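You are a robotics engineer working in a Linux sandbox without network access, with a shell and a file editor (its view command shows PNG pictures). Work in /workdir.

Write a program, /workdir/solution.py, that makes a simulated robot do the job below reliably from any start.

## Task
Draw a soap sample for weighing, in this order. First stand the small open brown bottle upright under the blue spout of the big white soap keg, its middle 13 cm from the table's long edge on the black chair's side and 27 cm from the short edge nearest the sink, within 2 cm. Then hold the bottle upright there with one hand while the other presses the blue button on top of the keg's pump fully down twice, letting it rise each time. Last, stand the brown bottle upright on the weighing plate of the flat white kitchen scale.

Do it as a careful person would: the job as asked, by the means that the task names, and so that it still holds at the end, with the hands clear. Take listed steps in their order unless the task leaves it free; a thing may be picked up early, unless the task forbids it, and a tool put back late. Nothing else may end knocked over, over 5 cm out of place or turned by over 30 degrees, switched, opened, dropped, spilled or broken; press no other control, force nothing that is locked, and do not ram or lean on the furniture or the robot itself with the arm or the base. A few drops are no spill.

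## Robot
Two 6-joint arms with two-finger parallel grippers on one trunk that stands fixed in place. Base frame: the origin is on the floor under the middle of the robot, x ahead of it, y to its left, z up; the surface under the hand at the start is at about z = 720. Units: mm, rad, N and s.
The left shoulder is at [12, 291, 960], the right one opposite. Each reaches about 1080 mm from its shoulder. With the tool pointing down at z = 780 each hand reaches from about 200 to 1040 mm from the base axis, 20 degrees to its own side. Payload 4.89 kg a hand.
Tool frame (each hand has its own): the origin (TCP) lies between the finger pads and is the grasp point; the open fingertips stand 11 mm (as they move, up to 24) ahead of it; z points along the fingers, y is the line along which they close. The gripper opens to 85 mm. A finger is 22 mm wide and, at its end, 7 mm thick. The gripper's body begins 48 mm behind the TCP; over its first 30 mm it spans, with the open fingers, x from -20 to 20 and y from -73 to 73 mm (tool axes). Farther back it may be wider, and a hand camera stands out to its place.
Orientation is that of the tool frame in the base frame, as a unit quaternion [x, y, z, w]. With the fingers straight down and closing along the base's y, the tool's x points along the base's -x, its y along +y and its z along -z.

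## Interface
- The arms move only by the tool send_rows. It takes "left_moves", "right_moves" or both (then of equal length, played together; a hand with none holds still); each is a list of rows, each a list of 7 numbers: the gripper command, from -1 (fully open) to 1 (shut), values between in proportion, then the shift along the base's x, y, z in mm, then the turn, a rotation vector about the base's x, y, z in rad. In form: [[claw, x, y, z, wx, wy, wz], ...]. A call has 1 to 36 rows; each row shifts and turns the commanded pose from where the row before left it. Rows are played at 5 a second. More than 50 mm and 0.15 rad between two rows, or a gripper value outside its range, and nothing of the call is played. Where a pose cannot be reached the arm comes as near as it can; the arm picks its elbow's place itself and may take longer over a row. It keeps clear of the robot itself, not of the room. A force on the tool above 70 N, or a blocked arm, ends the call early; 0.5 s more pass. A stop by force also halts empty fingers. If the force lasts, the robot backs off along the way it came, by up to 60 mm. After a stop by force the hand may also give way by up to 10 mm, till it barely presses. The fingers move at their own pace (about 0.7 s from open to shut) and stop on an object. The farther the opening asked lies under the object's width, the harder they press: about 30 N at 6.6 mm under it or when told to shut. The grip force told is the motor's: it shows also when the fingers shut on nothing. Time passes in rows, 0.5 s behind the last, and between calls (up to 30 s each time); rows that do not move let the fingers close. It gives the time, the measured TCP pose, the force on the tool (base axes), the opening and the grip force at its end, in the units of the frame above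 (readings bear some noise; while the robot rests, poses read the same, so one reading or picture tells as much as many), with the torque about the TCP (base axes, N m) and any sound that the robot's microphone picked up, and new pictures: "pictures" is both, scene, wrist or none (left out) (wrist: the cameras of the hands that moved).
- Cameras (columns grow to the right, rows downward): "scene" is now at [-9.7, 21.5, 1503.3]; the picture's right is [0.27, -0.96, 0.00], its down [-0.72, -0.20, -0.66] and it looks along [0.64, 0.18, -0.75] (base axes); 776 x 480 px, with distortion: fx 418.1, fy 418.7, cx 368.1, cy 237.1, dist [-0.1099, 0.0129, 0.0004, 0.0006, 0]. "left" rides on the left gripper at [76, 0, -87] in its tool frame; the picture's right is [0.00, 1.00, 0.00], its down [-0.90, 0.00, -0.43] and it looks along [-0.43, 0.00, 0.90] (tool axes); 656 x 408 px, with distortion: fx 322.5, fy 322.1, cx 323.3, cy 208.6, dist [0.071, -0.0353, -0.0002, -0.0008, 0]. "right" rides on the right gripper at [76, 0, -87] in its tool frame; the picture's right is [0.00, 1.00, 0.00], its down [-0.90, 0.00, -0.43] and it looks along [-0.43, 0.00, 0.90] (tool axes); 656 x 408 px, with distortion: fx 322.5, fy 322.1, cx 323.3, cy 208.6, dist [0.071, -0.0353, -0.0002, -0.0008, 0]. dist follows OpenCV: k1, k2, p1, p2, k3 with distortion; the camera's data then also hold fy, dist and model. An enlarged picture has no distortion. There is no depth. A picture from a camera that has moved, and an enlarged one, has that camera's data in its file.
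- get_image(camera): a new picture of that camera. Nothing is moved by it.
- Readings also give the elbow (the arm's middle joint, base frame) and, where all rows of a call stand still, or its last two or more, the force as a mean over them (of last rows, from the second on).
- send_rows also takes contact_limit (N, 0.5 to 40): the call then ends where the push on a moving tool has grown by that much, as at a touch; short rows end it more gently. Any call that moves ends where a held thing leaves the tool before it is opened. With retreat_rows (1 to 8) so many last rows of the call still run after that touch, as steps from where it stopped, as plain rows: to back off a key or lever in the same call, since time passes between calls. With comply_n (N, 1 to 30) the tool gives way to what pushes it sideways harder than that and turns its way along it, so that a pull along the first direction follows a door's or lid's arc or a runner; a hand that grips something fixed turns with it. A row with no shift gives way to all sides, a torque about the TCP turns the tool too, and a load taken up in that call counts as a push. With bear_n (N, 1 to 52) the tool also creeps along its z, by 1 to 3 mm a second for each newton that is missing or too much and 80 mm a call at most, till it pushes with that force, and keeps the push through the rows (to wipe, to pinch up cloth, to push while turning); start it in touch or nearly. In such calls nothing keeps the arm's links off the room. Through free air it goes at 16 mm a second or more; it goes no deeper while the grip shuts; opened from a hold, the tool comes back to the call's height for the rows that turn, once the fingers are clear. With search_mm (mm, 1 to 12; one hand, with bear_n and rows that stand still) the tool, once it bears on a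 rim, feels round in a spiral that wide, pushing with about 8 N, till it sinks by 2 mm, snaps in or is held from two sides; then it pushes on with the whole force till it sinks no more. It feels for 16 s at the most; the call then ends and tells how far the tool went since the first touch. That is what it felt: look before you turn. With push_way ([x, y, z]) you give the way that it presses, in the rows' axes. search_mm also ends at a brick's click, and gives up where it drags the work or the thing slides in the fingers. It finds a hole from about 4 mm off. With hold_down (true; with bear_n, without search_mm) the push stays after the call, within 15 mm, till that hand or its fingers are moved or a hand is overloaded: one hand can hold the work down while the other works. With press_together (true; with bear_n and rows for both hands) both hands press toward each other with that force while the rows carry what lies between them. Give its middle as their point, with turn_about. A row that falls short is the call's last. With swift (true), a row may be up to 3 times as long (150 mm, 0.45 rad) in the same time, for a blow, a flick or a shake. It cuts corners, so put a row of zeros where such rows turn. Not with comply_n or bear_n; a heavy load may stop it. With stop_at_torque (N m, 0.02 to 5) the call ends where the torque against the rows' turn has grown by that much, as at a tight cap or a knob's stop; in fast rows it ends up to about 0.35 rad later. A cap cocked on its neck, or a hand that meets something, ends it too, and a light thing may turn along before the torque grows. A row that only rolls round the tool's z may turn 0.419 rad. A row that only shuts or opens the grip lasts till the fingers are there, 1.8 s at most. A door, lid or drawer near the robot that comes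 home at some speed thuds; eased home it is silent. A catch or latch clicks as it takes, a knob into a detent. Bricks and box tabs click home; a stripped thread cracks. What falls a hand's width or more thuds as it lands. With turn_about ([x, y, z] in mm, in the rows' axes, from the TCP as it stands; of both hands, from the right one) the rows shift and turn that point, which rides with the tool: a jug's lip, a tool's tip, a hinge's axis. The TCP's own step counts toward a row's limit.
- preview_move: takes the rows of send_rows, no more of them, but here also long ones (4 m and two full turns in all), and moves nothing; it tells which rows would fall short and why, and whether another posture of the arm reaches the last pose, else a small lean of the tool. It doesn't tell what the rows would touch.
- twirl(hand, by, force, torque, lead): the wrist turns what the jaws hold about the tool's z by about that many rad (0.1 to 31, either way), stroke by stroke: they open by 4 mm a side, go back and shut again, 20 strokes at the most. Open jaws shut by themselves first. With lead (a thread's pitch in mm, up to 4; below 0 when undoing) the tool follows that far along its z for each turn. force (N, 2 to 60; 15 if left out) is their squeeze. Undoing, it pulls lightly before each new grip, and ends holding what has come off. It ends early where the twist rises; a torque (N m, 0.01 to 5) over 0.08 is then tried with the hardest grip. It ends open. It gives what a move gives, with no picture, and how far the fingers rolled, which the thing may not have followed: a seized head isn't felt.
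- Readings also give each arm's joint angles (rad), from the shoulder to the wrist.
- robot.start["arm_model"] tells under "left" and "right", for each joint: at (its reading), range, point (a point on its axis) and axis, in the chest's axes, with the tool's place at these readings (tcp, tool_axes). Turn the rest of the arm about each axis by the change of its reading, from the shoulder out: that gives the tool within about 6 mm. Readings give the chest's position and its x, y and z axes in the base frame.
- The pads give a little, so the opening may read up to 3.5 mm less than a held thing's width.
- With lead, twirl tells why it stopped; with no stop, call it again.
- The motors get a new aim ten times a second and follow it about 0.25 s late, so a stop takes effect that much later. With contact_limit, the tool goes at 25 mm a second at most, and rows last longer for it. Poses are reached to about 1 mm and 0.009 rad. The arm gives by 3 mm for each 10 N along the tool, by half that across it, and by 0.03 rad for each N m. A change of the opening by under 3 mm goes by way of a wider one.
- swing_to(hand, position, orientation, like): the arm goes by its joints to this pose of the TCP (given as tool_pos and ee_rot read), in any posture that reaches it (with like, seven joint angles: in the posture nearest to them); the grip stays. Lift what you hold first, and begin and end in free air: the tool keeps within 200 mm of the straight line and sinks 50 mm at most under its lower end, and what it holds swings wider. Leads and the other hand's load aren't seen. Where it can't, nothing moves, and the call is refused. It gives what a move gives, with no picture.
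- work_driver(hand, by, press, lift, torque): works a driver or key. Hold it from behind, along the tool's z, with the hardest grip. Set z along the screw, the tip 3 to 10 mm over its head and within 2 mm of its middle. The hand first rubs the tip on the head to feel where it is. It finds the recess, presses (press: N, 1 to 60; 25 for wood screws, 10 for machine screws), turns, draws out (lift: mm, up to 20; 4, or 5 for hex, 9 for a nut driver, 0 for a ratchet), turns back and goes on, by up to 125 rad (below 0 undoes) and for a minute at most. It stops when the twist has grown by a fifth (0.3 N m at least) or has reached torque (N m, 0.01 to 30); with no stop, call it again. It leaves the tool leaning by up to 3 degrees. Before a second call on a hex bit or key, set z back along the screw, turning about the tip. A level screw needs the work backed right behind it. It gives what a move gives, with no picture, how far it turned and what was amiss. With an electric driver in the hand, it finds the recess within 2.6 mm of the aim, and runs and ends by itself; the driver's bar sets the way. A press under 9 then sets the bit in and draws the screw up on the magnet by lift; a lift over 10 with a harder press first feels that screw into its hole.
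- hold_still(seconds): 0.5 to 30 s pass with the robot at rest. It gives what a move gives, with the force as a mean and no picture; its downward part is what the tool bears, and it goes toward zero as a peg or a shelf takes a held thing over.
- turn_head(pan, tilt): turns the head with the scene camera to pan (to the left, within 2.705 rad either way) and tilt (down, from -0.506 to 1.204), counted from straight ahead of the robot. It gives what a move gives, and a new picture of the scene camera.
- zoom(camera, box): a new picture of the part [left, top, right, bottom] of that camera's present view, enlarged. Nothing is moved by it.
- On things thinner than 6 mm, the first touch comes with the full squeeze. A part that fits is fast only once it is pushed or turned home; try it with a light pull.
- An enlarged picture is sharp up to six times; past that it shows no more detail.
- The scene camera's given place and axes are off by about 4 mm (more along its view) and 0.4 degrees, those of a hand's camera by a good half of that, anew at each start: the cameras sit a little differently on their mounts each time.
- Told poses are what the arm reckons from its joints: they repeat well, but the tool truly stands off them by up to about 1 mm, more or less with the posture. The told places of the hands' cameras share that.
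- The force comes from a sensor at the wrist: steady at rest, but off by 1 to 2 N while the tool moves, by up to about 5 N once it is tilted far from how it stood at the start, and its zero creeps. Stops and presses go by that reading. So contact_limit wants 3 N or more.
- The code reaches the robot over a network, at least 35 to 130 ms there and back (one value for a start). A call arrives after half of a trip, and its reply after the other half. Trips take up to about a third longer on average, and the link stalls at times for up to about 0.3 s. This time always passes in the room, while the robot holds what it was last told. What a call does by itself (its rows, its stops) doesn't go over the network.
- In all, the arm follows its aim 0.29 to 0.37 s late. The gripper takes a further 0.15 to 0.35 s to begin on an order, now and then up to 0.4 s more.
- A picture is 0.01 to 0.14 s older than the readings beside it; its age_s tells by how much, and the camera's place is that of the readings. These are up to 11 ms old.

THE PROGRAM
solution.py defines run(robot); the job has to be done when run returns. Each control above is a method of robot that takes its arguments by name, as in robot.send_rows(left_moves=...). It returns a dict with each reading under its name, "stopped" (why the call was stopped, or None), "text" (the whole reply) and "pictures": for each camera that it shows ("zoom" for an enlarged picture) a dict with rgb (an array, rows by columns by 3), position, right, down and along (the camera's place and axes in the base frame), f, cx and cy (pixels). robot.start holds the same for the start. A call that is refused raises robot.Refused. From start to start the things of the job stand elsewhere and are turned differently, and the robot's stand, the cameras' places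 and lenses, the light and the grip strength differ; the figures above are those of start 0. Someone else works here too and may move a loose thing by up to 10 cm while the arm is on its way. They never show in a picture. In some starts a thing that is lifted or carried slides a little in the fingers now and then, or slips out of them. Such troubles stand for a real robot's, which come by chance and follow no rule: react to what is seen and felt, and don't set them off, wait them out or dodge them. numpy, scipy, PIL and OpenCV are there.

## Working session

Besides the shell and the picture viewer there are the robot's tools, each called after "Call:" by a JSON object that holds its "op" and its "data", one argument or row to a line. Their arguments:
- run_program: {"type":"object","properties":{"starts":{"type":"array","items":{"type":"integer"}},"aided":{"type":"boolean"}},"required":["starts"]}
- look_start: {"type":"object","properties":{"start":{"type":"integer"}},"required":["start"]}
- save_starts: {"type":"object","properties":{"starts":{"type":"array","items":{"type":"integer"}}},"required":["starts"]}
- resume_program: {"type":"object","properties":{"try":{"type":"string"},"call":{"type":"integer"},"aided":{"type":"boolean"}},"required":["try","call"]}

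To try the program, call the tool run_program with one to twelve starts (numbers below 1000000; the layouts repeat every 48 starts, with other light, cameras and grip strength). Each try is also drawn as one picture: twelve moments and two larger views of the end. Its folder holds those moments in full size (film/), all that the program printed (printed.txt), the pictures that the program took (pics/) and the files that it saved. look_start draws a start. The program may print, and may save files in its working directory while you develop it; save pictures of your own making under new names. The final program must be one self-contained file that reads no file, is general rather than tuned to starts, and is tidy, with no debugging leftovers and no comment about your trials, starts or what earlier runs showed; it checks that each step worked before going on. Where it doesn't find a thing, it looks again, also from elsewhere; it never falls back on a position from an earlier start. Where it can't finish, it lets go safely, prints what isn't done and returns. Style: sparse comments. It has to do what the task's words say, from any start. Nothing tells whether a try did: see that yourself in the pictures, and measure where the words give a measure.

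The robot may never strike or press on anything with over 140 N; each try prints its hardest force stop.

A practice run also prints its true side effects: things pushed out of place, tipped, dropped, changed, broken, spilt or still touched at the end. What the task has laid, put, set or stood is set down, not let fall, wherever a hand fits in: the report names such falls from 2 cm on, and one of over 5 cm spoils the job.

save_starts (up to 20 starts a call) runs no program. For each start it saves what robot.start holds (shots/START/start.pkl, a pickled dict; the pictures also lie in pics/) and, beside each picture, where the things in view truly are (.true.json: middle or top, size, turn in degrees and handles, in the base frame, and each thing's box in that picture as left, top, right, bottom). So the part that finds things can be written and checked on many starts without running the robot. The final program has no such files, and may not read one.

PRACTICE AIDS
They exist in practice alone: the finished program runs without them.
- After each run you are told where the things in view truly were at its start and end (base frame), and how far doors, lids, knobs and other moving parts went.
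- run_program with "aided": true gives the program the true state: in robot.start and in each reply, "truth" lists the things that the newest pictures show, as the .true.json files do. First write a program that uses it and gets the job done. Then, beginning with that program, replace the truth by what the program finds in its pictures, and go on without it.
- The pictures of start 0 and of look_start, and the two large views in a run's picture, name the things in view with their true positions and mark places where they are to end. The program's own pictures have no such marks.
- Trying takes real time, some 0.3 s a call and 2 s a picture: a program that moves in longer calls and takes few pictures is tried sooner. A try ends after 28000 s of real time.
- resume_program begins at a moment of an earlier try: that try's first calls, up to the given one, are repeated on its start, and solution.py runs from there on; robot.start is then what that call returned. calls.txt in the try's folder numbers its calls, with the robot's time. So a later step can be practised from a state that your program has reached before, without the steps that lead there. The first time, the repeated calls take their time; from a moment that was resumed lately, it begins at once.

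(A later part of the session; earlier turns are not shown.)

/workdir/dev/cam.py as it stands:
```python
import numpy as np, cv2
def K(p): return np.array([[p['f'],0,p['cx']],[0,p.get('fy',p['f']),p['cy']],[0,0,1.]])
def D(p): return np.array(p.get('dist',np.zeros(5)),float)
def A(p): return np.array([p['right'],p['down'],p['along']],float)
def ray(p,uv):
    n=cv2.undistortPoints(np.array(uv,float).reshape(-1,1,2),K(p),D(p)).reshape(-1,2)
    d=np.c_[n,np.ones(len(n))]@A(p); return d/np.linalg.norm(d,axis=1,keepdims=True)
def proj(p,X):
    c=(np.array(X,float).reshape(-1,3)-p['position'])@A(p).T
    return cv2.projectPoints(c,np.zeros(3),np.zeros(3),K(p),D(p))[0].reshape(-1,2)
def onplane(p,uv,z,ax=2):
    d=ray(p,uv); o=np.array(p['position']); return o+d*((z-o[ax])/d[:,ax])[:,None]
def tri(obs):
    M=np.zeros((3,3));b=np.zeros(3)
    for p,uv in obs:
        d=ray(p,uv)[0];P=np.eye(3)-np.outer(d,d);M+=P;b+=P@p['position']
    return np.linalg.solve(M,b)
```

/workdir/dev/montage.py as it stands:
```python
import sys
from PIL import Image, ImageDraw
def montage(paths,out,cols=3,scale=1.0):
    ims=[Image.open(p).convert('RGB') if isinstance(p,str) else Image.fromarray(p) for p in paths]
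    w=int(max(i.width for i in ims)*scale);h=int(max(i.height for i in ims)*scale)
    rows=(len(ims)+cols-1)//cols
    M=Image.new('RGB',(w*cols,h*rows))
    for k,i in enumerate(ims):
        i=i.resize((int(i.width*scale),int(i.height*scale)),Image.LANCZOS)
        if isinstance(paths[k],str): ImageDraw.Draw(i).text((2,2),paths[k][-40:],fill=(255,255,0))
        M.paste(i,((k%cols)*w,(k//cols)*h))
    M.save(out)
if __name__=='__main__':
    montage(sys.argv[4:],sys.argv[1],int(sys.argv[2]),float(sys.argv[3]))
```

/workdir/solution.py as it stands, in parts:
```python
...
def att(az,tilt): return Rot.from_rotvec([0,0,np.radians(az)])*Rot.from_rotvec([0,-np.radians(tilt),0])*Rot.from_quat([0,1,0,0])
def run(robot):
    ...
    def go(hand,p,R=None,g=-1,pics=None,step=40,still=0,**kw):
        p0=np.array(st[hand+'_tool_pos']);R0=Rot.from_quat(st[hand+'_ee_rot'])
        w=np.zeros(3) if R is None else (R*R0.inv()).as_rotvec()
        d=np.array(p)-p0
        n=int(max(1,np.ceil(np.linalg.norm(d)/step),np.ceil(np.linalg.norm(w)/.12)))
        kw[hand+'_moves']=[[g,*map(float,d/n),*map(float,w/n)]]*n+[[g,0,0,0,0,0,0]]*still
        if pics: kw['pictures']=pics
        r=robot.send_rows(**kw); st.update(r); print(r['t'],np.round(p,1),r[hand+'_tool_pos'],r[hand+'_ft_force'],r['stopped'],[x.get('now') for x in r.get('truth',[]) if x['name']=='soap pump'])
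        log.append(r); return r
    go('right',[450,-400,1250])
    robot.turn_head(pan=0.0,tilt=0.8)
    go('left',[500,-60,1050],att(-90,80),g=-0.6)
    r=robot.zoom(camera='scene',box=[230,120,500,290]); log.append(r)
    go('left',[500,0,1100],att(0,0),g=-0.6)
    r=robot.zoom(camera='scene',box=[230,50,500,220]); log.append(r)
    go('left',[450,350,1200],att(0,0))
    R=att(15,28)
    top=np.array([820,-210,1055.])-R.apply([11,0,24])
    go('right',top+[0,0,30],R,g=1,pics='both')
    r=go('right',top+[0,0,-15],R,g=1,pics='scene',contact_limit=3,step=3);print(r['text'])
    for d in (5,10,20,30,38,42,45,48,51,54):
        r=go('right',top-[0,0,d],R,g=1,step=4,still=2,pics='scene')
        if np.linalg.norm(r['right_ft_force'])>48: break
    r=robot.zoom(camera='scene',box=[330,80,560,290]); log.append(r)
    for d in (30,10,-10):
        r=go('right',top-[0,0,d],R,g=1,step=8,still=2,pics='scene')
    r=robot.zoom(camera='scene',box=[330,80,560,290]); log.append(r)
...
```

View /workdir/dev/m1.png

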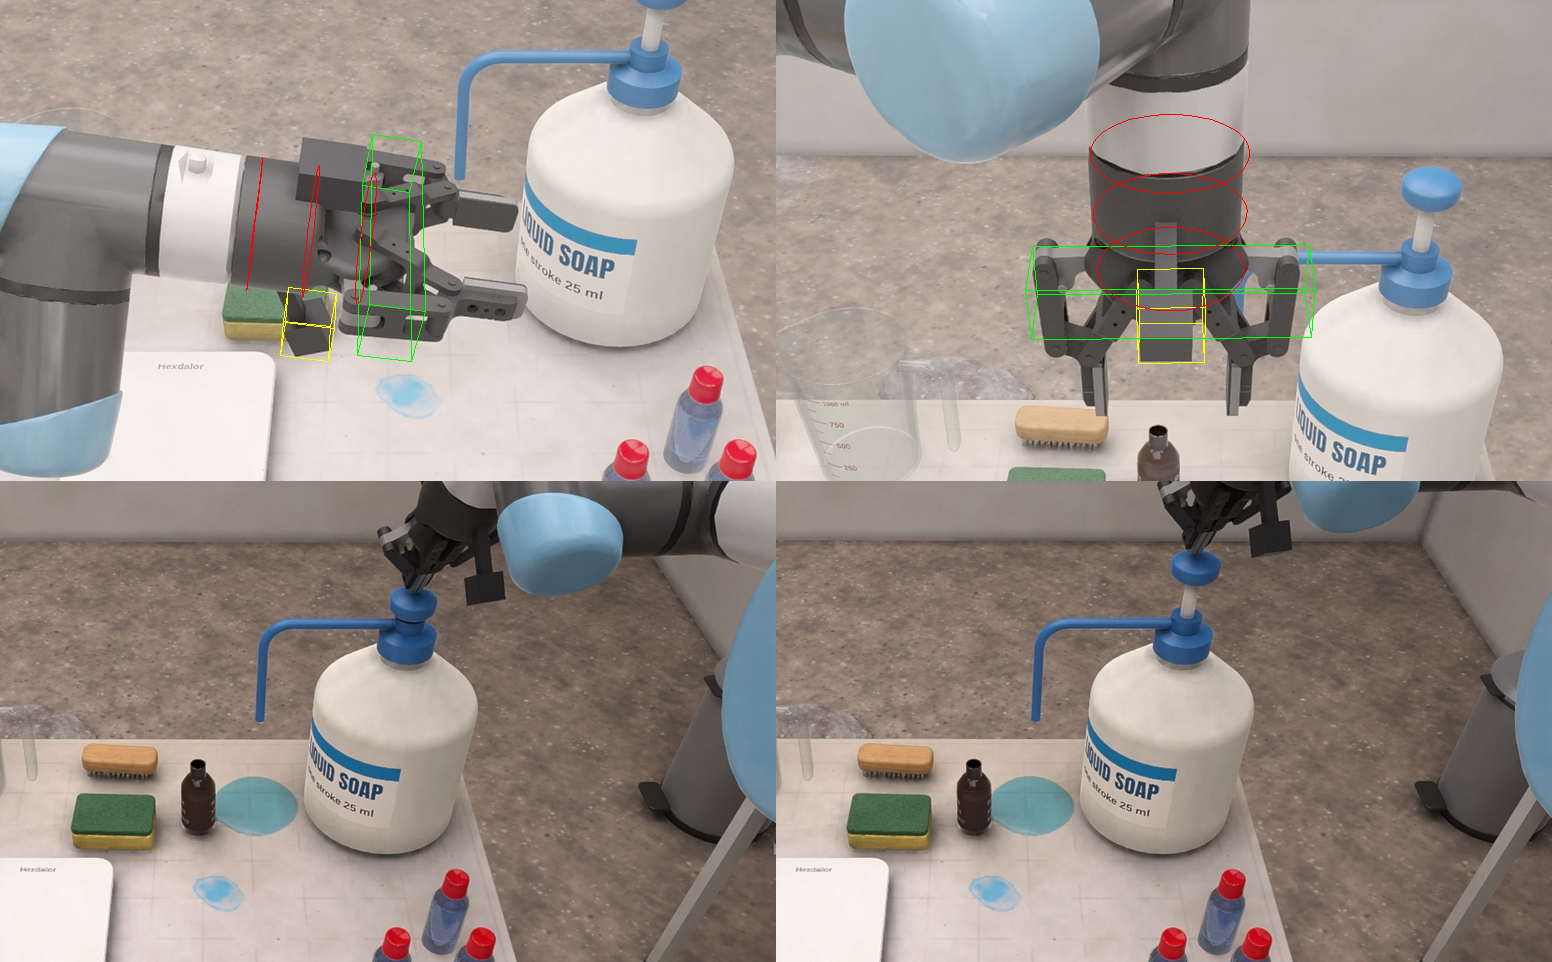

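```bash
cd /workdir; python3 - <<'E'
s=open('solution.py').read()
i=s.index("    go('right',[450,-400,1250])")
s=s[:i]+'''    go('right',[450,-400,1250])
    robot.turn_head(pan=0.0,tilt=0.8)
    R=Rot.from_rotvec([0,0.74,0])*att(-90,90)
    go('left',[500,-60,1050],R,g=0.05,still=2)
    r=robot.zoom(camera='scene',box=[200,120,470,290]); log.append(r)
    R=Rot.from_rotvec([0,0.74-np.pi/2,0])*att(-90,90)
    go('left',[500,-60,1050],R,g=-0.6,still=2)
    r=robot.zoom(camera='scene',box=[200,120,470,290]); log.append(r)
    pickle.dump(log,open('explore.pkl','wb'))
'''
open('solution.py','w').write(s)
E
```

```text
(no output)
```

Call:
{"op": "run_program", "data": {
  "starts": [0],
  "aided": true
}}

```text
start 0: the program ran to its end; ended at 12 s after 6 calls; force stops 0; side effects: none; picture: runs/004_start0/film.png
truly, at the start (base frame, mm): brown bottle middle [783.0, 10.0, 770.0], turned 105.0 degrees; filling spot top [820.0, -60.0, 720.0], turned 180.0 degrees; soap pump middle [820.0, -210.0, 1040.0], slid to -0.0 (shut 0.0, open 40.0); kitchen scale pan top [623.0, 190.0, 738.0], turned -90.0 degrees
truly, at the end (base frame, mm): brown bottle middle [783.0, 10.0, 770.0], turned 105.0 degrees; filling spot top [820.0, -60.0, 720.0], turned 180.0 degrees; soap pump middle [820.0, -210.0, 1040.0], slid to -0.0 (shut 0.0, open 40.0); kitchen scale pan top [623.0, 190.0, 738.0], turned -90.0 degrees; bottle cap middle [530.0, -180.0, 817.0], turned 180.0 degrees; bottle cap middle [530.0, -260.0, 817.0], turned 180.0 degrees; small soap bottle middle [530.0, -180.0, 772.0], turned 180.0 degrees; bottle cap middle [605.0, -250.0, 817.0], turned 180.0 degrees; brown bottle cap middle [400.0, -100.0, 728.0], turned 180.0 degrees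; small soap bottle middle [530.0, -260.0, 772.0], turned 180.0 degrees; small soap bottle middle [605.0, -250.0, 772.0], turned 180.0 degrees; kitchen scale tare button middle [519.0, 135.0, 739.0], slid to -0.0 (shut 0.0, open 2.0); kitchen scale middle [605.0, 190.0, 729.0], turned -90.0 degrees; soap keg middle [820.0, -177.0, 855.0], turned 180.0 degrees
truly, parts that move: soap pump slides from 0 (shut) to 40 (open) mm: -0 at the start, -0 to -0 on the way, -0 at the end; kitchen scale tare button slides from 0 (shut) to 2 (open) mm: -0 at the start, -0 to -0 on the way, -0 at the end
1.9 [ 450 -400 1250] [449.6, -399.9, 1250.0] [0.2, 0.2, 0.6] None [-0.0]
7.4 [ 500  -60 1050] [499.5, -59.3, 1049.9] [0.2, 2.7, -1.6] None [-0.0]
11.4 [ 500  -60 1050] [499.7, -60.3, 1049.8] [-0.5, 3.5, -1.8] None [-0.0]
```

```bash
cd /workdir; python3 - <<'E'
import pickle,sys,glob
sys.path.insert(0,'dev')
from cam import *
from montage import montage
from scipy.spatial.transform import Rotation as Rot
log=pickle.load(open(sorted(glob.glob('runs/*/explore.pkl'))[-1],'rb'))
ims=[];last=None
for r in log:
    if 'left_tool_pos' in r: last=r
    if 'zoom' in r.get('pictures',{}):
        p=r['pictures']['zoom'];im=(255*(p['rgb']/255.)**0.6).astype(np.uint8)
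        R=Rot.from_quat(last['left_ee_rot']);t=np.array(last['left_tool_pos'])
        for z in range(-280,41,20):
            for x in range(-80,101,20):
                u=proj(p,R.apply([x,0,z] if not ims else [0,x,z])+t)[0].round().astype(int)
                cv2.circle(im,tuple(u),2 if x==0 or z%100==0 else 1,(255,0,0),-1)
        ims.append(im)
montage(ims,'dev/m1.png',2)
E
```

```text
(no output)
```

View /workdir/dev/m1.png

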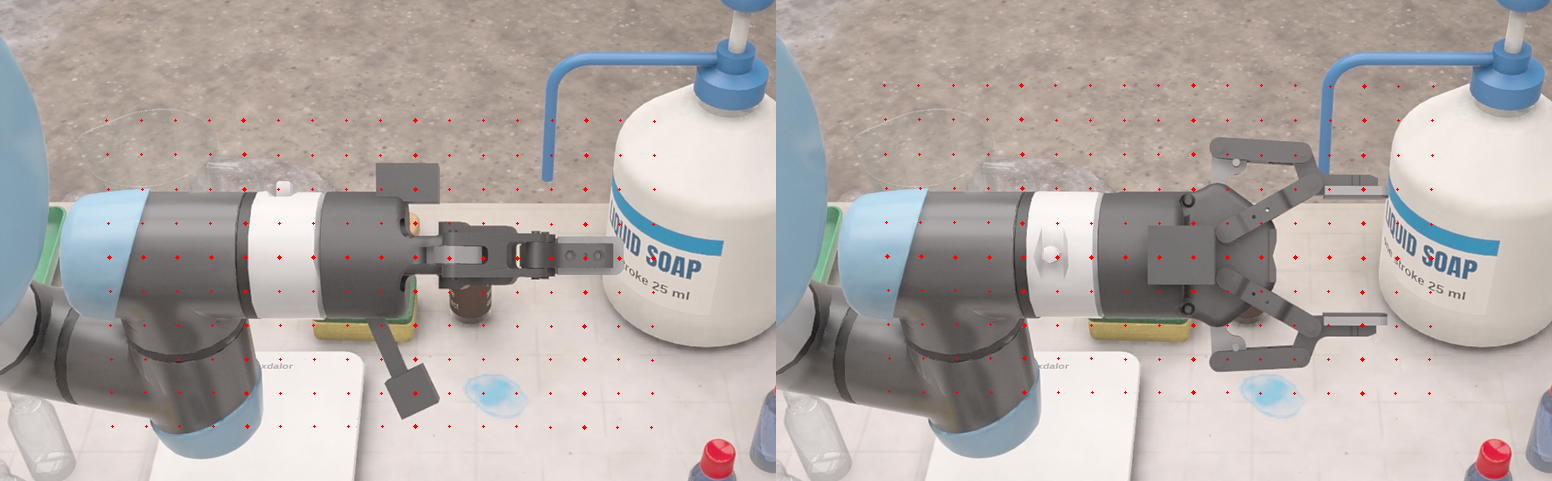

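```bash
cd /workdir; cat > solution.py <<'E'
import numpy as np, pickle
from scipy.spatial.transform import Rotation as Rot
def att(az,tilt): return Rot.from_rotvec([0,0,np.radians(az)])*Rot.from_rotvec([0,-np.radians(tilt),0])*Rot.from_quat([0,1,0,0])
def run(robot):
    log=[]
    try: job(robot,log)
    finally: pickle.dump(log,open('log.pkl','wb'))
def job(robot,log):
    st=dict(robot.start); T={}; G={'left':-1,'right':-1}; S={}
    def note(r,tag):
        st.update(r); r['tag']=tag; log.append(r)
        for x in r.get('truth',[]): T[x['name']]=x
        r['T']=dict(T)
        if 'scene' in r.get('pictures',{}): S['p']=r['pictures']['scene']
        b=T.get('brown bottle',{})
        if 't' in r: print(tag,r['t'],st['left_tool_pos'],st['left_ft_force'],st['left_gripper_width'],st['left_grip_force'],'| R',st['right_tool_pos'][2],st['right_ft_force'][2],'| B',b.get('centre'),b.get('tilt'),T['soap pump']['now'],(r['stopped'] or '')[:110])
        return r
    note(dict(robot.start),'start')
    def delta(hand,p,R):
        p0=np.array(st[hand+'_tool_pos']);R0=Rot.from_quat(st[hand+'_ee_rot'])
        return np.array(p)-p0,(R*R0.inv()).as_rotvec()
    def go(tag,step=40,still=0,**kw):
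        D={h:delta(h,*kw.pop(h)) for h in ('left','right') if h in kw}
        n=int(max(max(1,np.ceil(np.linalg.norm(d)/step),np.ceil(np.linalg.norm(w)/.12)) for d,w in D.values()))
        for h,(d,w) in D.items(): kw[h+'_moves']=[[G[h],*map(float,d/n),*map(float,w/n)]]*n+[[G[h],0,0,0,0,0,0]]*still
        return note(robot.send_rows(**kw),tag)
    def shift(tag,h,d,n,still=0,**kw):
        kw[h+'_moves']=[[G[h],*[float(x)/n for x in d],0,0,0]]*n+[[G[h],0,0,0,0,0,0]]*still
        return note(robot.send_rows(**kw),tag)
    def grip(tag,h,g,**kw):
        G[h]=g; return shift(tag,h,[0,0,0],2,**kw)
    def zoom(tag,X,half):
        p=S['p'];c=np.array([p['right'],p['down'],p['along']])@(np.array(X)-p['position'])
        u=p['cx']+p['f']*c[0]/c[2];v=p['cy']+p['f']*c[1]/c[2];h=half*p['f']/c[2]
        return note(robot.zoom(camera='scene',box=[int(u-1.6*h),int(v-h),int(u+1.6*h),int(v+h)]),tag)
    down=att(0,0)
    go('aside',left=([430,350,1250],down),right=([430,-400,1250],down))
    note(robot.turn_head(pan=0.0,tilt=0.85),'head')
    btn=np.array(T['soap pump']['handles'][0]);F=np.array(T['filling spot']['top']);pan=np.array(T['kitchen scale pan']['top'])
    zoom('kegzoom',(btn+F)/2+[0,0,40],170)
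    go('survey',left=([pan[0]-80,pan[1]-40,1130],down),right=([btn[0]-190,btn[1],1200],down),pictures='both')
    def pose(foot,az,back=0):
        R=att(az,45); return np.array(foot)+[0,0,45]-R.apply([0,0,3+back]),R
    foot=lambda: np.array(T['brown bottle']['centre'])-[0,0,50]
    az=-55
    for k in range(4):
        b=foot()
        go('high',left=pose(b+[0,0,90],az,100),pictures='wrist')
        if np.linalg.norm(foot()-b)>5: continue
        go('pre',left=pose(b,az,100),pictures='both')
        if np.linalg.norm(foot()-b)>5: continue
        G['left']=-0.7
        go('in',left=pose(b,az),step=20,pictures='wrist')
        if np.linalg.norm(foot()-b)>5:
            go('out',left=pose(b,az,100)); continue
        break
    grip('shut','left',1,pictures='both')
    def carry(tag,p,az,step=15):
        r=go(tag,left=pose(p,az),step=step,pictures='wrist')
        if r['stopped'] or st['left_gripper_width']<30:
            print(r['text']); zoom('lost',foot()+[0,0,50],110); note(robot.hold_still(seconds=2),'wait');zoom('lost',foot()+[0,0,50],110); print(T['brown bottle']); raise SystemError('lost')
    carry('lift',b+[0,0,16],az,6)
    az=-45
    carry('carry',F+[-60,30,16],az)
    carry('under',F+[0,0,16],az)
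    zoom('under',F+[0,0,70],100)
    go('down',left=pose(F-[0,0,8],az),step=1.5,contact_limit=3.5,pictures='wrist')
    grip('open','left',-0.7)
    go('back',left=pose(F,az,100),step=20,pictures='wrist')
    zoom('stood',F+[0,0,70],100)
    note(robot.get_image(camera='right'),'stood')
    go('in2',left=pose(foot(),az),step=20)
    grip('shut2','left',1,pictures='wrist')
    zoom('held',F+[0,0,70],100)
    R=att(15,28); top=btn-R.apply([11,0,24])
    go('pumplook',right=(top+[-40,0,90],R),pictures='wrist')
    G['right']=1
    go('hover',right=(top+[0,0,15],R),step=15,pictures='both')
    for k in range(2):
        go('touch',right=(top-[0,0,12],R),step=2,contact_limit=3)
        shift('press','right',[0,0,-50],12,2,pictures='scene')
        shift('press','right',[0,0,-4],1,2)
        shift('press','right',[0,0,-4],1,2,pictures='scene')
        shift('rise','right',[0,0,70],10,3,pictures='wrist')
    go('away',right=([btn[0]-190,btn[1],1200],down),pictures='wrist')
    zoom('filled',F+[0,0,70],100)
    carry('lift2',F+[0,0,16],az,6)
    carry('carry2',F+[-160,100,16],-35)
    carry('up',F+[-160,100,34],-35,6)
    carry('over',pan+[0,0,16],-30)
    zoom('over',pan+[0,0,50],100)
    go('down2',left=pose(pan-[0,0,8],-30),step=1.5,contact_limit=3.5,pictures='wrist')
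    grip('open2','left',-0.7)
    go('back2',left=pose(pan,-30,100),step=20,pictures='wrist')
    go('end',left=pose(pan+[0,0,200],-30,100),pictures='both')
    zoom('end',pan+[0,0,30],130)
E
cp solution.py dev/aided.py
```

```text
(no output)
```

Call:
{"op": "run_program", "data": {
  "starts": [0],
  "aided": true
}}

```text
start 0: the program ran to its end; ended at 77 s after 44 calls; force stops 0; side effects: scale was pushed out of place; picture: runs/005_start0/film.png
truly, at the start (base frame, mm): brown bottle middle [783.0, 10.0, 770.0], turned 105.0 degrees; filling spot top [820.0, -60.0, 720.0], turned 180.0 degrees; soap pump middle [820.0, -210.0, 1040.0], slid to -0.0 (shut 0.0, open 40.0); kitchen scale pan top [623.0, 190.0, 738.0], turned -90.0 degrees
truly, at the end (base frame, mm): brown bottle middle [653.0, 173.0, 770.0], turned 136.0 degrees; filling spot top [820.0, -60.0, 720.0], turned 180.0 degrees; soap pump middle [820.0, -210.0, 1040.0], slid to -0.0 (shut 0.0, open 40.0); kitchen scale pan top [601.0, 275.0, 738.0], turned -69.0 degrees; kitchen scale tare button middle [523.0, 186.0, 739.0], slid to -0.0 (shut 0.0, open 2.0); small bottle middle [513.0, 360.0, 772.0], turned 60.0 degrees; kitchen scale middle [584.0, 268.0, 729.0], turned -69.0 degrees; small bottle middle [586.0, 379.0, 772.0], turned 89.0 degrees; small bottle middle [512.0, 431.0, 772.0], turned -20.0 degrees; small bottle middle [588.0, 435.0, 772.0], turned 20.0 degrees; bottle cap middle [605.0, -250.0, 817.0], turned 180.0 degrees; bottle cap middle [530.0, -180.0, 817.0], turned 180.0 degrees; funnel middle [343.0, 350.0, 764.0], turned 180.0 degrees; bottle cap middle [530.0, -260.0, 817.0], turned 180.0 degrees; measuring jug middle [850.0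, 290.0, 792.0], turned -100.0 degrees; sponge middle [775.0, 110.0, 736.0]
truly, parts that move: soap pump slides from 0 (shut) to 40 (open) mm: -0 at the start, -0 to 40 on the way, -0 at the end; kitchen scale tare button slides from 0 (shut) to 2 (open) mm: -0 at the start, -0 to -0 on the way, -0 at the end
819.2, -58.4, 768.1] [0.3, 0.4, -0.9] 39.1 28.7 | R 1095.8 0.9 | B [821.0, -60.0, 770.0] 0 -0.0 
touch 38.0 [819.2, -58.4, 768.1] [0.2, 0.5, -0.8] 39.1 28.5 | R 1081.6 1.6 | B [821.0, -60.0, 770.0] 0 -0.0 stopped in row 10 (right hand): the force on the tool changed by as much as was asked; the commanded pose now 
press 41.5 [818.9, -58.4, 768.4] [0.0, 1.1, -1.4] 39.1 28.8 | R 1042.3 18.4 | B [821.0, -60.0, 770.0] 0 38.8 
press 42.9 [818.8, -58.3, 768.5] [0.4, 0.9, -1.2] 39.1 28.5 | R 1041.0 23.6 | B [821.0, -60.0, 770.0] 0 40.0 
press 44.2 [818.7, -58.4, 768.6] [0.4, 0.8, -1.4] 39.1 29.5 | R 1040.9 30.3 | B [820.0, -60.0, 771.0] 0 40.0 
rise 47.5 [819.2, -58.5, 768.1] [0.6, 0.6, -1.9] 39.1 29.2 | R 1093.0 0.2 | B [821.0, -60.0, 770.0] 0 -0.0 
touch 49.7 [819.2, -58.5, 768.1] [0.4, 1.2, -1.4] 39.1 29.3 | R 1081.7 0.9 | B [821.0, -60.0, 770.0] 0 -0.0 stopped in row 8 (right hand): the force on the tool changed by as much as was asked; the commanded pose now l
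press 53.3 [818.9, -58.5, 768.3] [0.5, 0.4, -1.8] 39.1 29.6 | R 1042.1 18.5 | B [821.0, -60.0, 770.0] 0 39.0 
press 54.6 [818.8, -58.4, 768.4] [0.7, 1.0, -1.2] 39.1 29.2 | R 1040.9 23.8 | B [821.0, -60.0, 770.0] 0 40.0 
press 56.0 [818.7, -58.4, 768.6] [0.3, 0.6, -1.6] 39.1 29.9 | R 1040.8 31.0 | B [820.0, -60.0, 771.0] 0 40.0 
rise 59.3 [819.2, -58.5, 768.1] [-0.3, 0.6, -1.1] 39.1 29.7 | R 1093.4 0.1 | B [821.0, -60.0, 770.0] 0 -0.0 
away 61.3 [819.2, -58.5, 768.1] [0.1, 1.1, -1.8] 39.1 29.7 | R 1199.4 -0.2 | B [821.0, -60.0, 770.0] 0 -0.0 
lift2 62.7 [818.9, -58.5, 783.1] [0.2, 0.1, -2.4] 39.1 29.8 | R 1199.6 0.6 | B [821.0, -60.0, 785.0] 0 -0.0 
carry2 66.1 [657.5, 41.7, 784.1] [1.3, -0.5, 1.3] 38.9 29.6 | R 1199.6 0.1 | B [666.0, 36.0, 770.0] 0 -0.0 
up 67.5 [657.9, 41.1, 799.8] [0.1, 0.2, -2.3] 38.9 29.3 | R 1199.6 0.2 | B [665.0, 36.0, 775.0] 1 -0.0 
over 70.4 [622.8, 190.3, 802.0] [1.0, -2.7, -1.8] 38.9 30.2 | R 1199.6 0.1 | B [633.0, 184.0, 777.0] 17 -0.0 
down2 72.2 [622.3, 190.1, 797.1] [0.7, -1.1, -1.0] 38.9 29.2 | R 1199.6 0.6 | B [633.0, 183.0, 772.0] 17 -0.0 stopped in row 5 (left hand): the force on the tool changed by as much as was asked; the commanded pose now li
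open2 73.7 [622.2, 190.8, 796.8] [0.1, 0.3, -1.7] 72.0 0.2 | R 1199.7 0.6 | B [653.0, 173.0, 770.0] 0 -0.0 
back2 75.5 [559.4, 226.5, 856.4] [-0.2, -0.1, -2.7] 72.0 0.1 | R 1199.6 0.3 | B [653.0, 173.0, 770.0] 0 -0.0 
end 77.2 [559.9, 226.3, 1055.9] [0.4, -0.7, -1.9] 72.0 0.2 | R 1199.6 -0.1 | B [653.0, 173.0, 770.0] 0 -0.0
```

```bash
cd /workdir; head -22 runs/005_start0/printed.txt | cut -c1-170; cat > dev/show.py <<'E'
import pickle,sys,cv2
sys.path.insert(0,'dev')
from montage import montage
log=pickle.load(open(sys.argv[1]+'/log.pkl','rb'))
ims=[]
for r in log:
    for c,p in r.get('pictures',{}).items():
        if r['tag']+':'+c in sys.argv[4:] or r['tag'] in sys.argv[4:]:
            im=p['rgb'].copy();cv2.putText(im,r['tag']+':'+c,(4,20),0,0.7,(255,255,0),2);ims.append(im)
montage(ims,'dev/m1.png',int(sys.argv[2]),float(sys.argv[3]))
E
python3 dev/show.py runs/005_start0 4 0.62 survey:left survey:right pre:left shut:left lift:left back stood held carry2 up over:left
```

```text
start 0.0 [349.4, 168.6, 1291.1] [0.0, 0.0, 0.0] 85.1 0.0 | R 1266.2 0.0 | B [783.0, 10.0, 770.0] 0 -0.0 
aside 1.9 [429.7, 349.8, 1250.2] [0.4, -0.4, 0.1] 85.1 0.0 | R 1249.7 0.6 | B [783.0, 10.0, 770.0] 0 -0.0 
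head 3.2 [429.9, 349.8, 1250.1] [0.4, 0.2, -0.3] 85.1 0.0 | R 1249.5 0.8 | B [783.0, 10.0, 770.0] 0 -0.0 
survey 5.5 [542.8, 150.4, 1130.0] [0.0, 1.3, 0.3] 85.1 0.1 | R 1200.9 0.1 | B [783.0, 10.0, 770.0] 0 -0.0 
high 8.5 [741.3, 70.3, 927.9] [0.4, 0.3, -0.4] 85.1 0.2 | R 1200.8 0.4 | B [783.0, 10.0, 770.0] 0 -0.0 
pre 9.9 [741.6, 69.5, 837.3] [0.7, 0.9, -1.0] 85.1 0.1 | R 1200.8 0.0 | B [783.0, 10.0, 770.0] 0 -0.0 
in 11.7 [781.5, 11.7, 767.6] [0.6, 1.3, -0.1] 72.5 0.0 | R 1200.8 0.1 | B [783.0, 10.0, 770.0] 0 -0.0 
shut 14.1 [781.3, 11.2, 767.4] [0.3, 0.6, -0.6] 39.1 30.0 | R 1200.8 0.2 | B [783.0, 9.0, 770.0] 0 -0.0 
lift 15.4 [781.8, 12.1, 783.0] [0.5, 0.7, -1.5] 39.1 29.8 | R 1200.7 0.7 | B [783.0, 10.0, 786.0] 0 -0.0 
carry 17.0 [758.0, -28.7, 783.7] [1.1, 0.7, -1.5] 39.1 30.1 | R 1200.7 0.8 | B [760.0, -30.0, 786.0] 1 -0.0 
under 18.8 [819.0, -58.8, 782.4] [0.2, 0.6, -2.0] 39.1 29.6 | R 1200.8 0.6 | B [820.0, -61.0, 785.0] 0 -0.0 
down 22.3 [819.2, -58.8, 767.4] [0.5, 0.6, -0.6] 39.1 29.7 | R 1200.8 0.8 | B [821.0, -61.0, 770.0] 0 -0.0 stopped in row 14 (left hand): the force on the tool changed by
open 24.1 [819.2, -58.8, 767.5] [0.2, 0.3, -1.5] 72.9 0.1 | R 1200.8 0.9 | B [821.0, -60.0, 770.0] 0 -0.0 
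back 26.0 [768.6, -8.2, 837.0] [0.6, 0.2, -1.8] 72.9 0.0 | R 1200.8 0.3 | B [821.0, -60.0, 770.0] 0 -0.0 
in2 28.2 [819.3, -58.4, 768.1] [0.2, 0.7, -1.4] 72.9 0.1 | R 1200.8 0.4 | B [821.0, -60.0, 770.0] 0 -0.0 
shut2 30.8 [819.2, -58.4, 768.1] [0.1, 0.6, -1.7] 39.1 29.2 | R 1200.8 0.4 | B [821.0, -60.0, 770.0] 0 -0.0 
pumplook 32.6 [819.2, -58.4, 768.1] [0.8, 0.4, -0.7] 39.1 29.1 | R 1171.1 0.9 | B [821.0, -60.0, 770.0] 0 -0.0 
hover 35.2 [819.2, -58.4, 768.1] [0.3, 0.4, -0.9] 39.1 28.7 | R 1095.8 0.9 | B [821.0, -60.0, 770.0] 0 -0.0 
touch 38.0 [819.2, -58.4, 768.1] [0.2, 0.5, -0.8] 39.1 28.5 | R 1081.6 1.6 | B [821.0, -60.0, 770.0] 0 -0.0 stopped in row 10 (right hand): the force on the tool changed 
press 41.5 [818.9, -58.4, 768.4] [0.0, 1.1, -1.4] 39.1 28.8 | R 1042.3 18.4 | B [821.0, -60.0, 770.0] 0 38.8 
press 42.9 [818.8, -58.3, 768.5] [0.4, 0.9, -1.2] 39.1 28.5 | R 1041.0 23.6 | B [821.0, -60.0, 770.0] 0 40.0 
press 44.2 [818.7, -58.4, 768.6] [0.4, 0.8, -1.4] 39.1 29.5 | R 1040.9 30.3 | B [820.0, -60.0, 771.0] 0 40.0 
```

View /workdir/dev/m1.png

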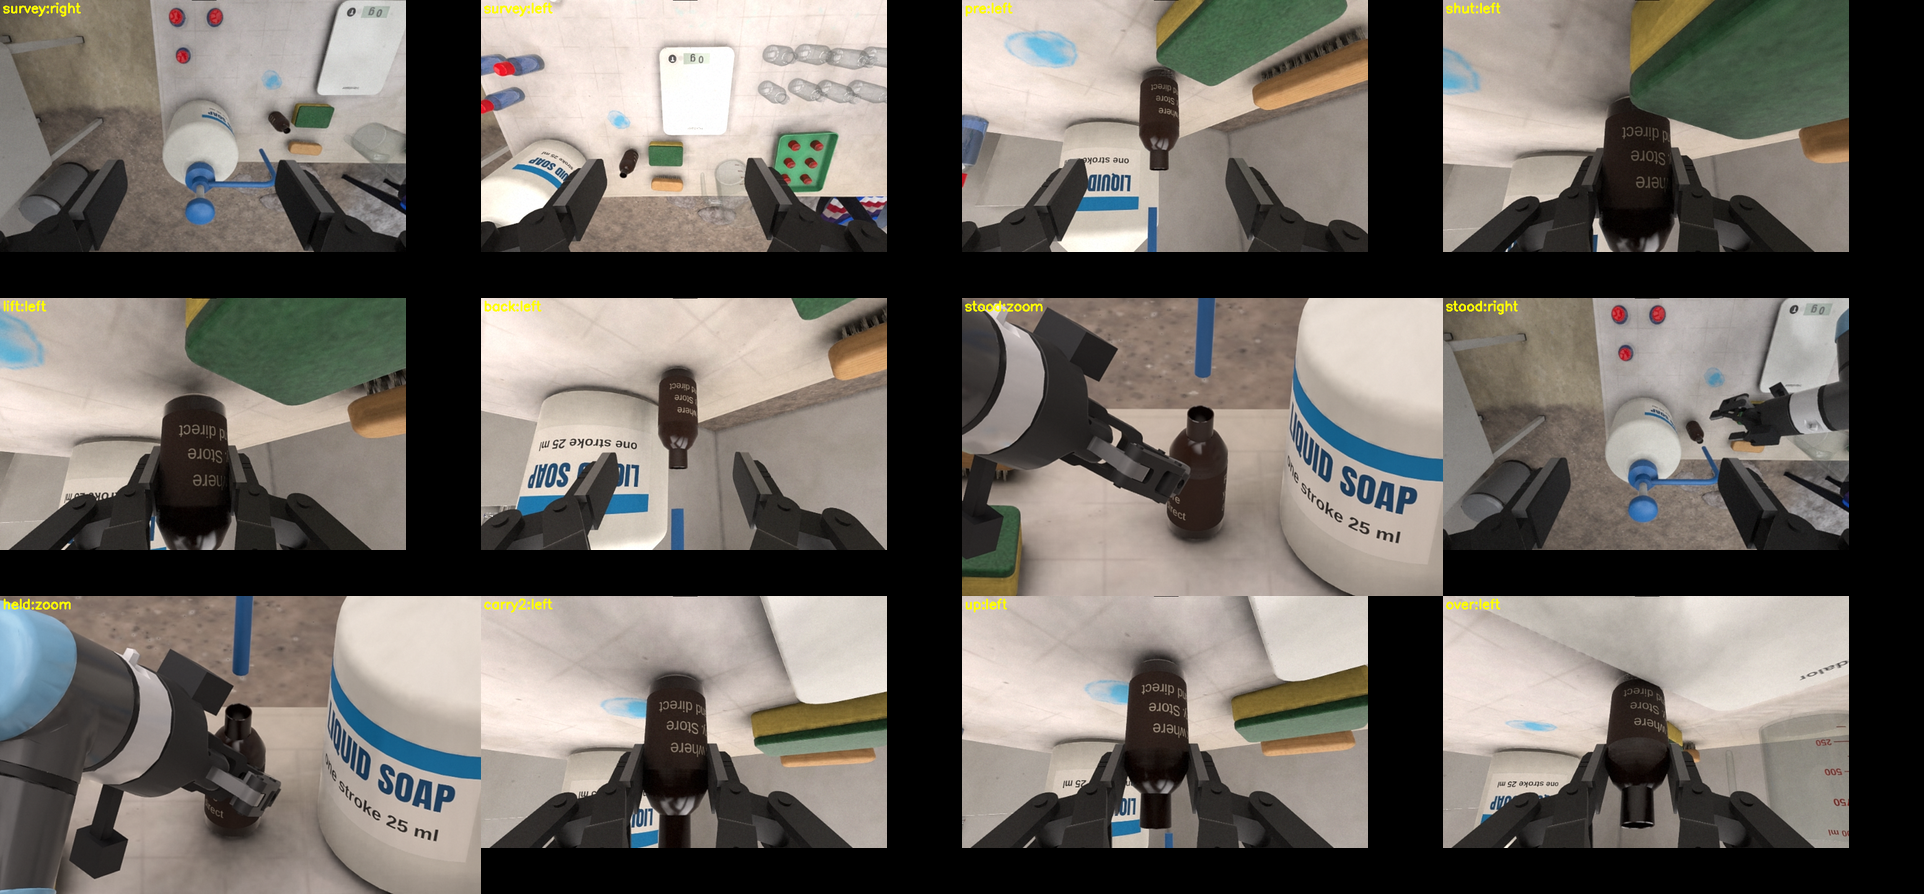

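```bash
cd /workdir; python3 - <<'E'
s=open('dev/aided.py').read()
i=s.index("    def carry(");j=s.index("    zoom('under'")
s=s[:i]+'''    A={'az':az}
    def regrip():
        az=A['az']
        if st['left_gripper_width']>30:
            shift('rdown','left',[0,0,-50],25,contact_limit=3.5,pictures='wrist')
        grip('ropen','left',-0.7,pictures='wrist')
        shift('rback','left',att(az,45).apply([0,0,-110]),5,pictures='both')
        if T['brown bottle']['tilt']>5: raise SystemError('fallen')
        go('rin',left=pose(foot(),az),step=20)
        grip('rshut','left',1,pictures='wrist')
    def held_foot():
        return np.array(st['left_tool_pos'])+Rot.from_quat(st['left_ee_rot']).apply([0,0,3])-[0,0,45]
    def carry(tag,p,az,step=15):
        for k in range(30):
            h=held_foot();d=p-h
            if np.linalg.norm(d)<3: return
            if d[2]>4: q=h+[0,0,d[2]];s=6
            else:
                f=1/np.ceil(np.linalg.norm(d)/60); q=h+d*f; A['az']+=f*(az-A['az']);s=step
            r=go(tag,left=pose(q,A['az']),step=s,pictures='wrist')
            slid=foot()-held_foot()
            if r['stopped'] or st['left_gripper_width']<30 or np.linalg.norm(slid)>4 or T['brown bottle']['tilt']>3:
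                print('SLID',tag,slid.round(1),T['brown bottle']['tilt'],st['left_gripper_width'],r['stopped']); zoom('lost',foot()+[0,0,50],110); regrip()
    az=-45
    carry('carry',F+[-60,30,16],az)
    carry('under',F+[0,0,16],az)
'''+s[j:]
s=s.replace("    carry('lift2',F+[0,0,16],az,6)\n","").replace("pose(F,az,100)","pose(F,az,125)")
open('solution.py','w').write(s)
E
cp solution.py dev/aided2.py
```

```text
(no output)
```

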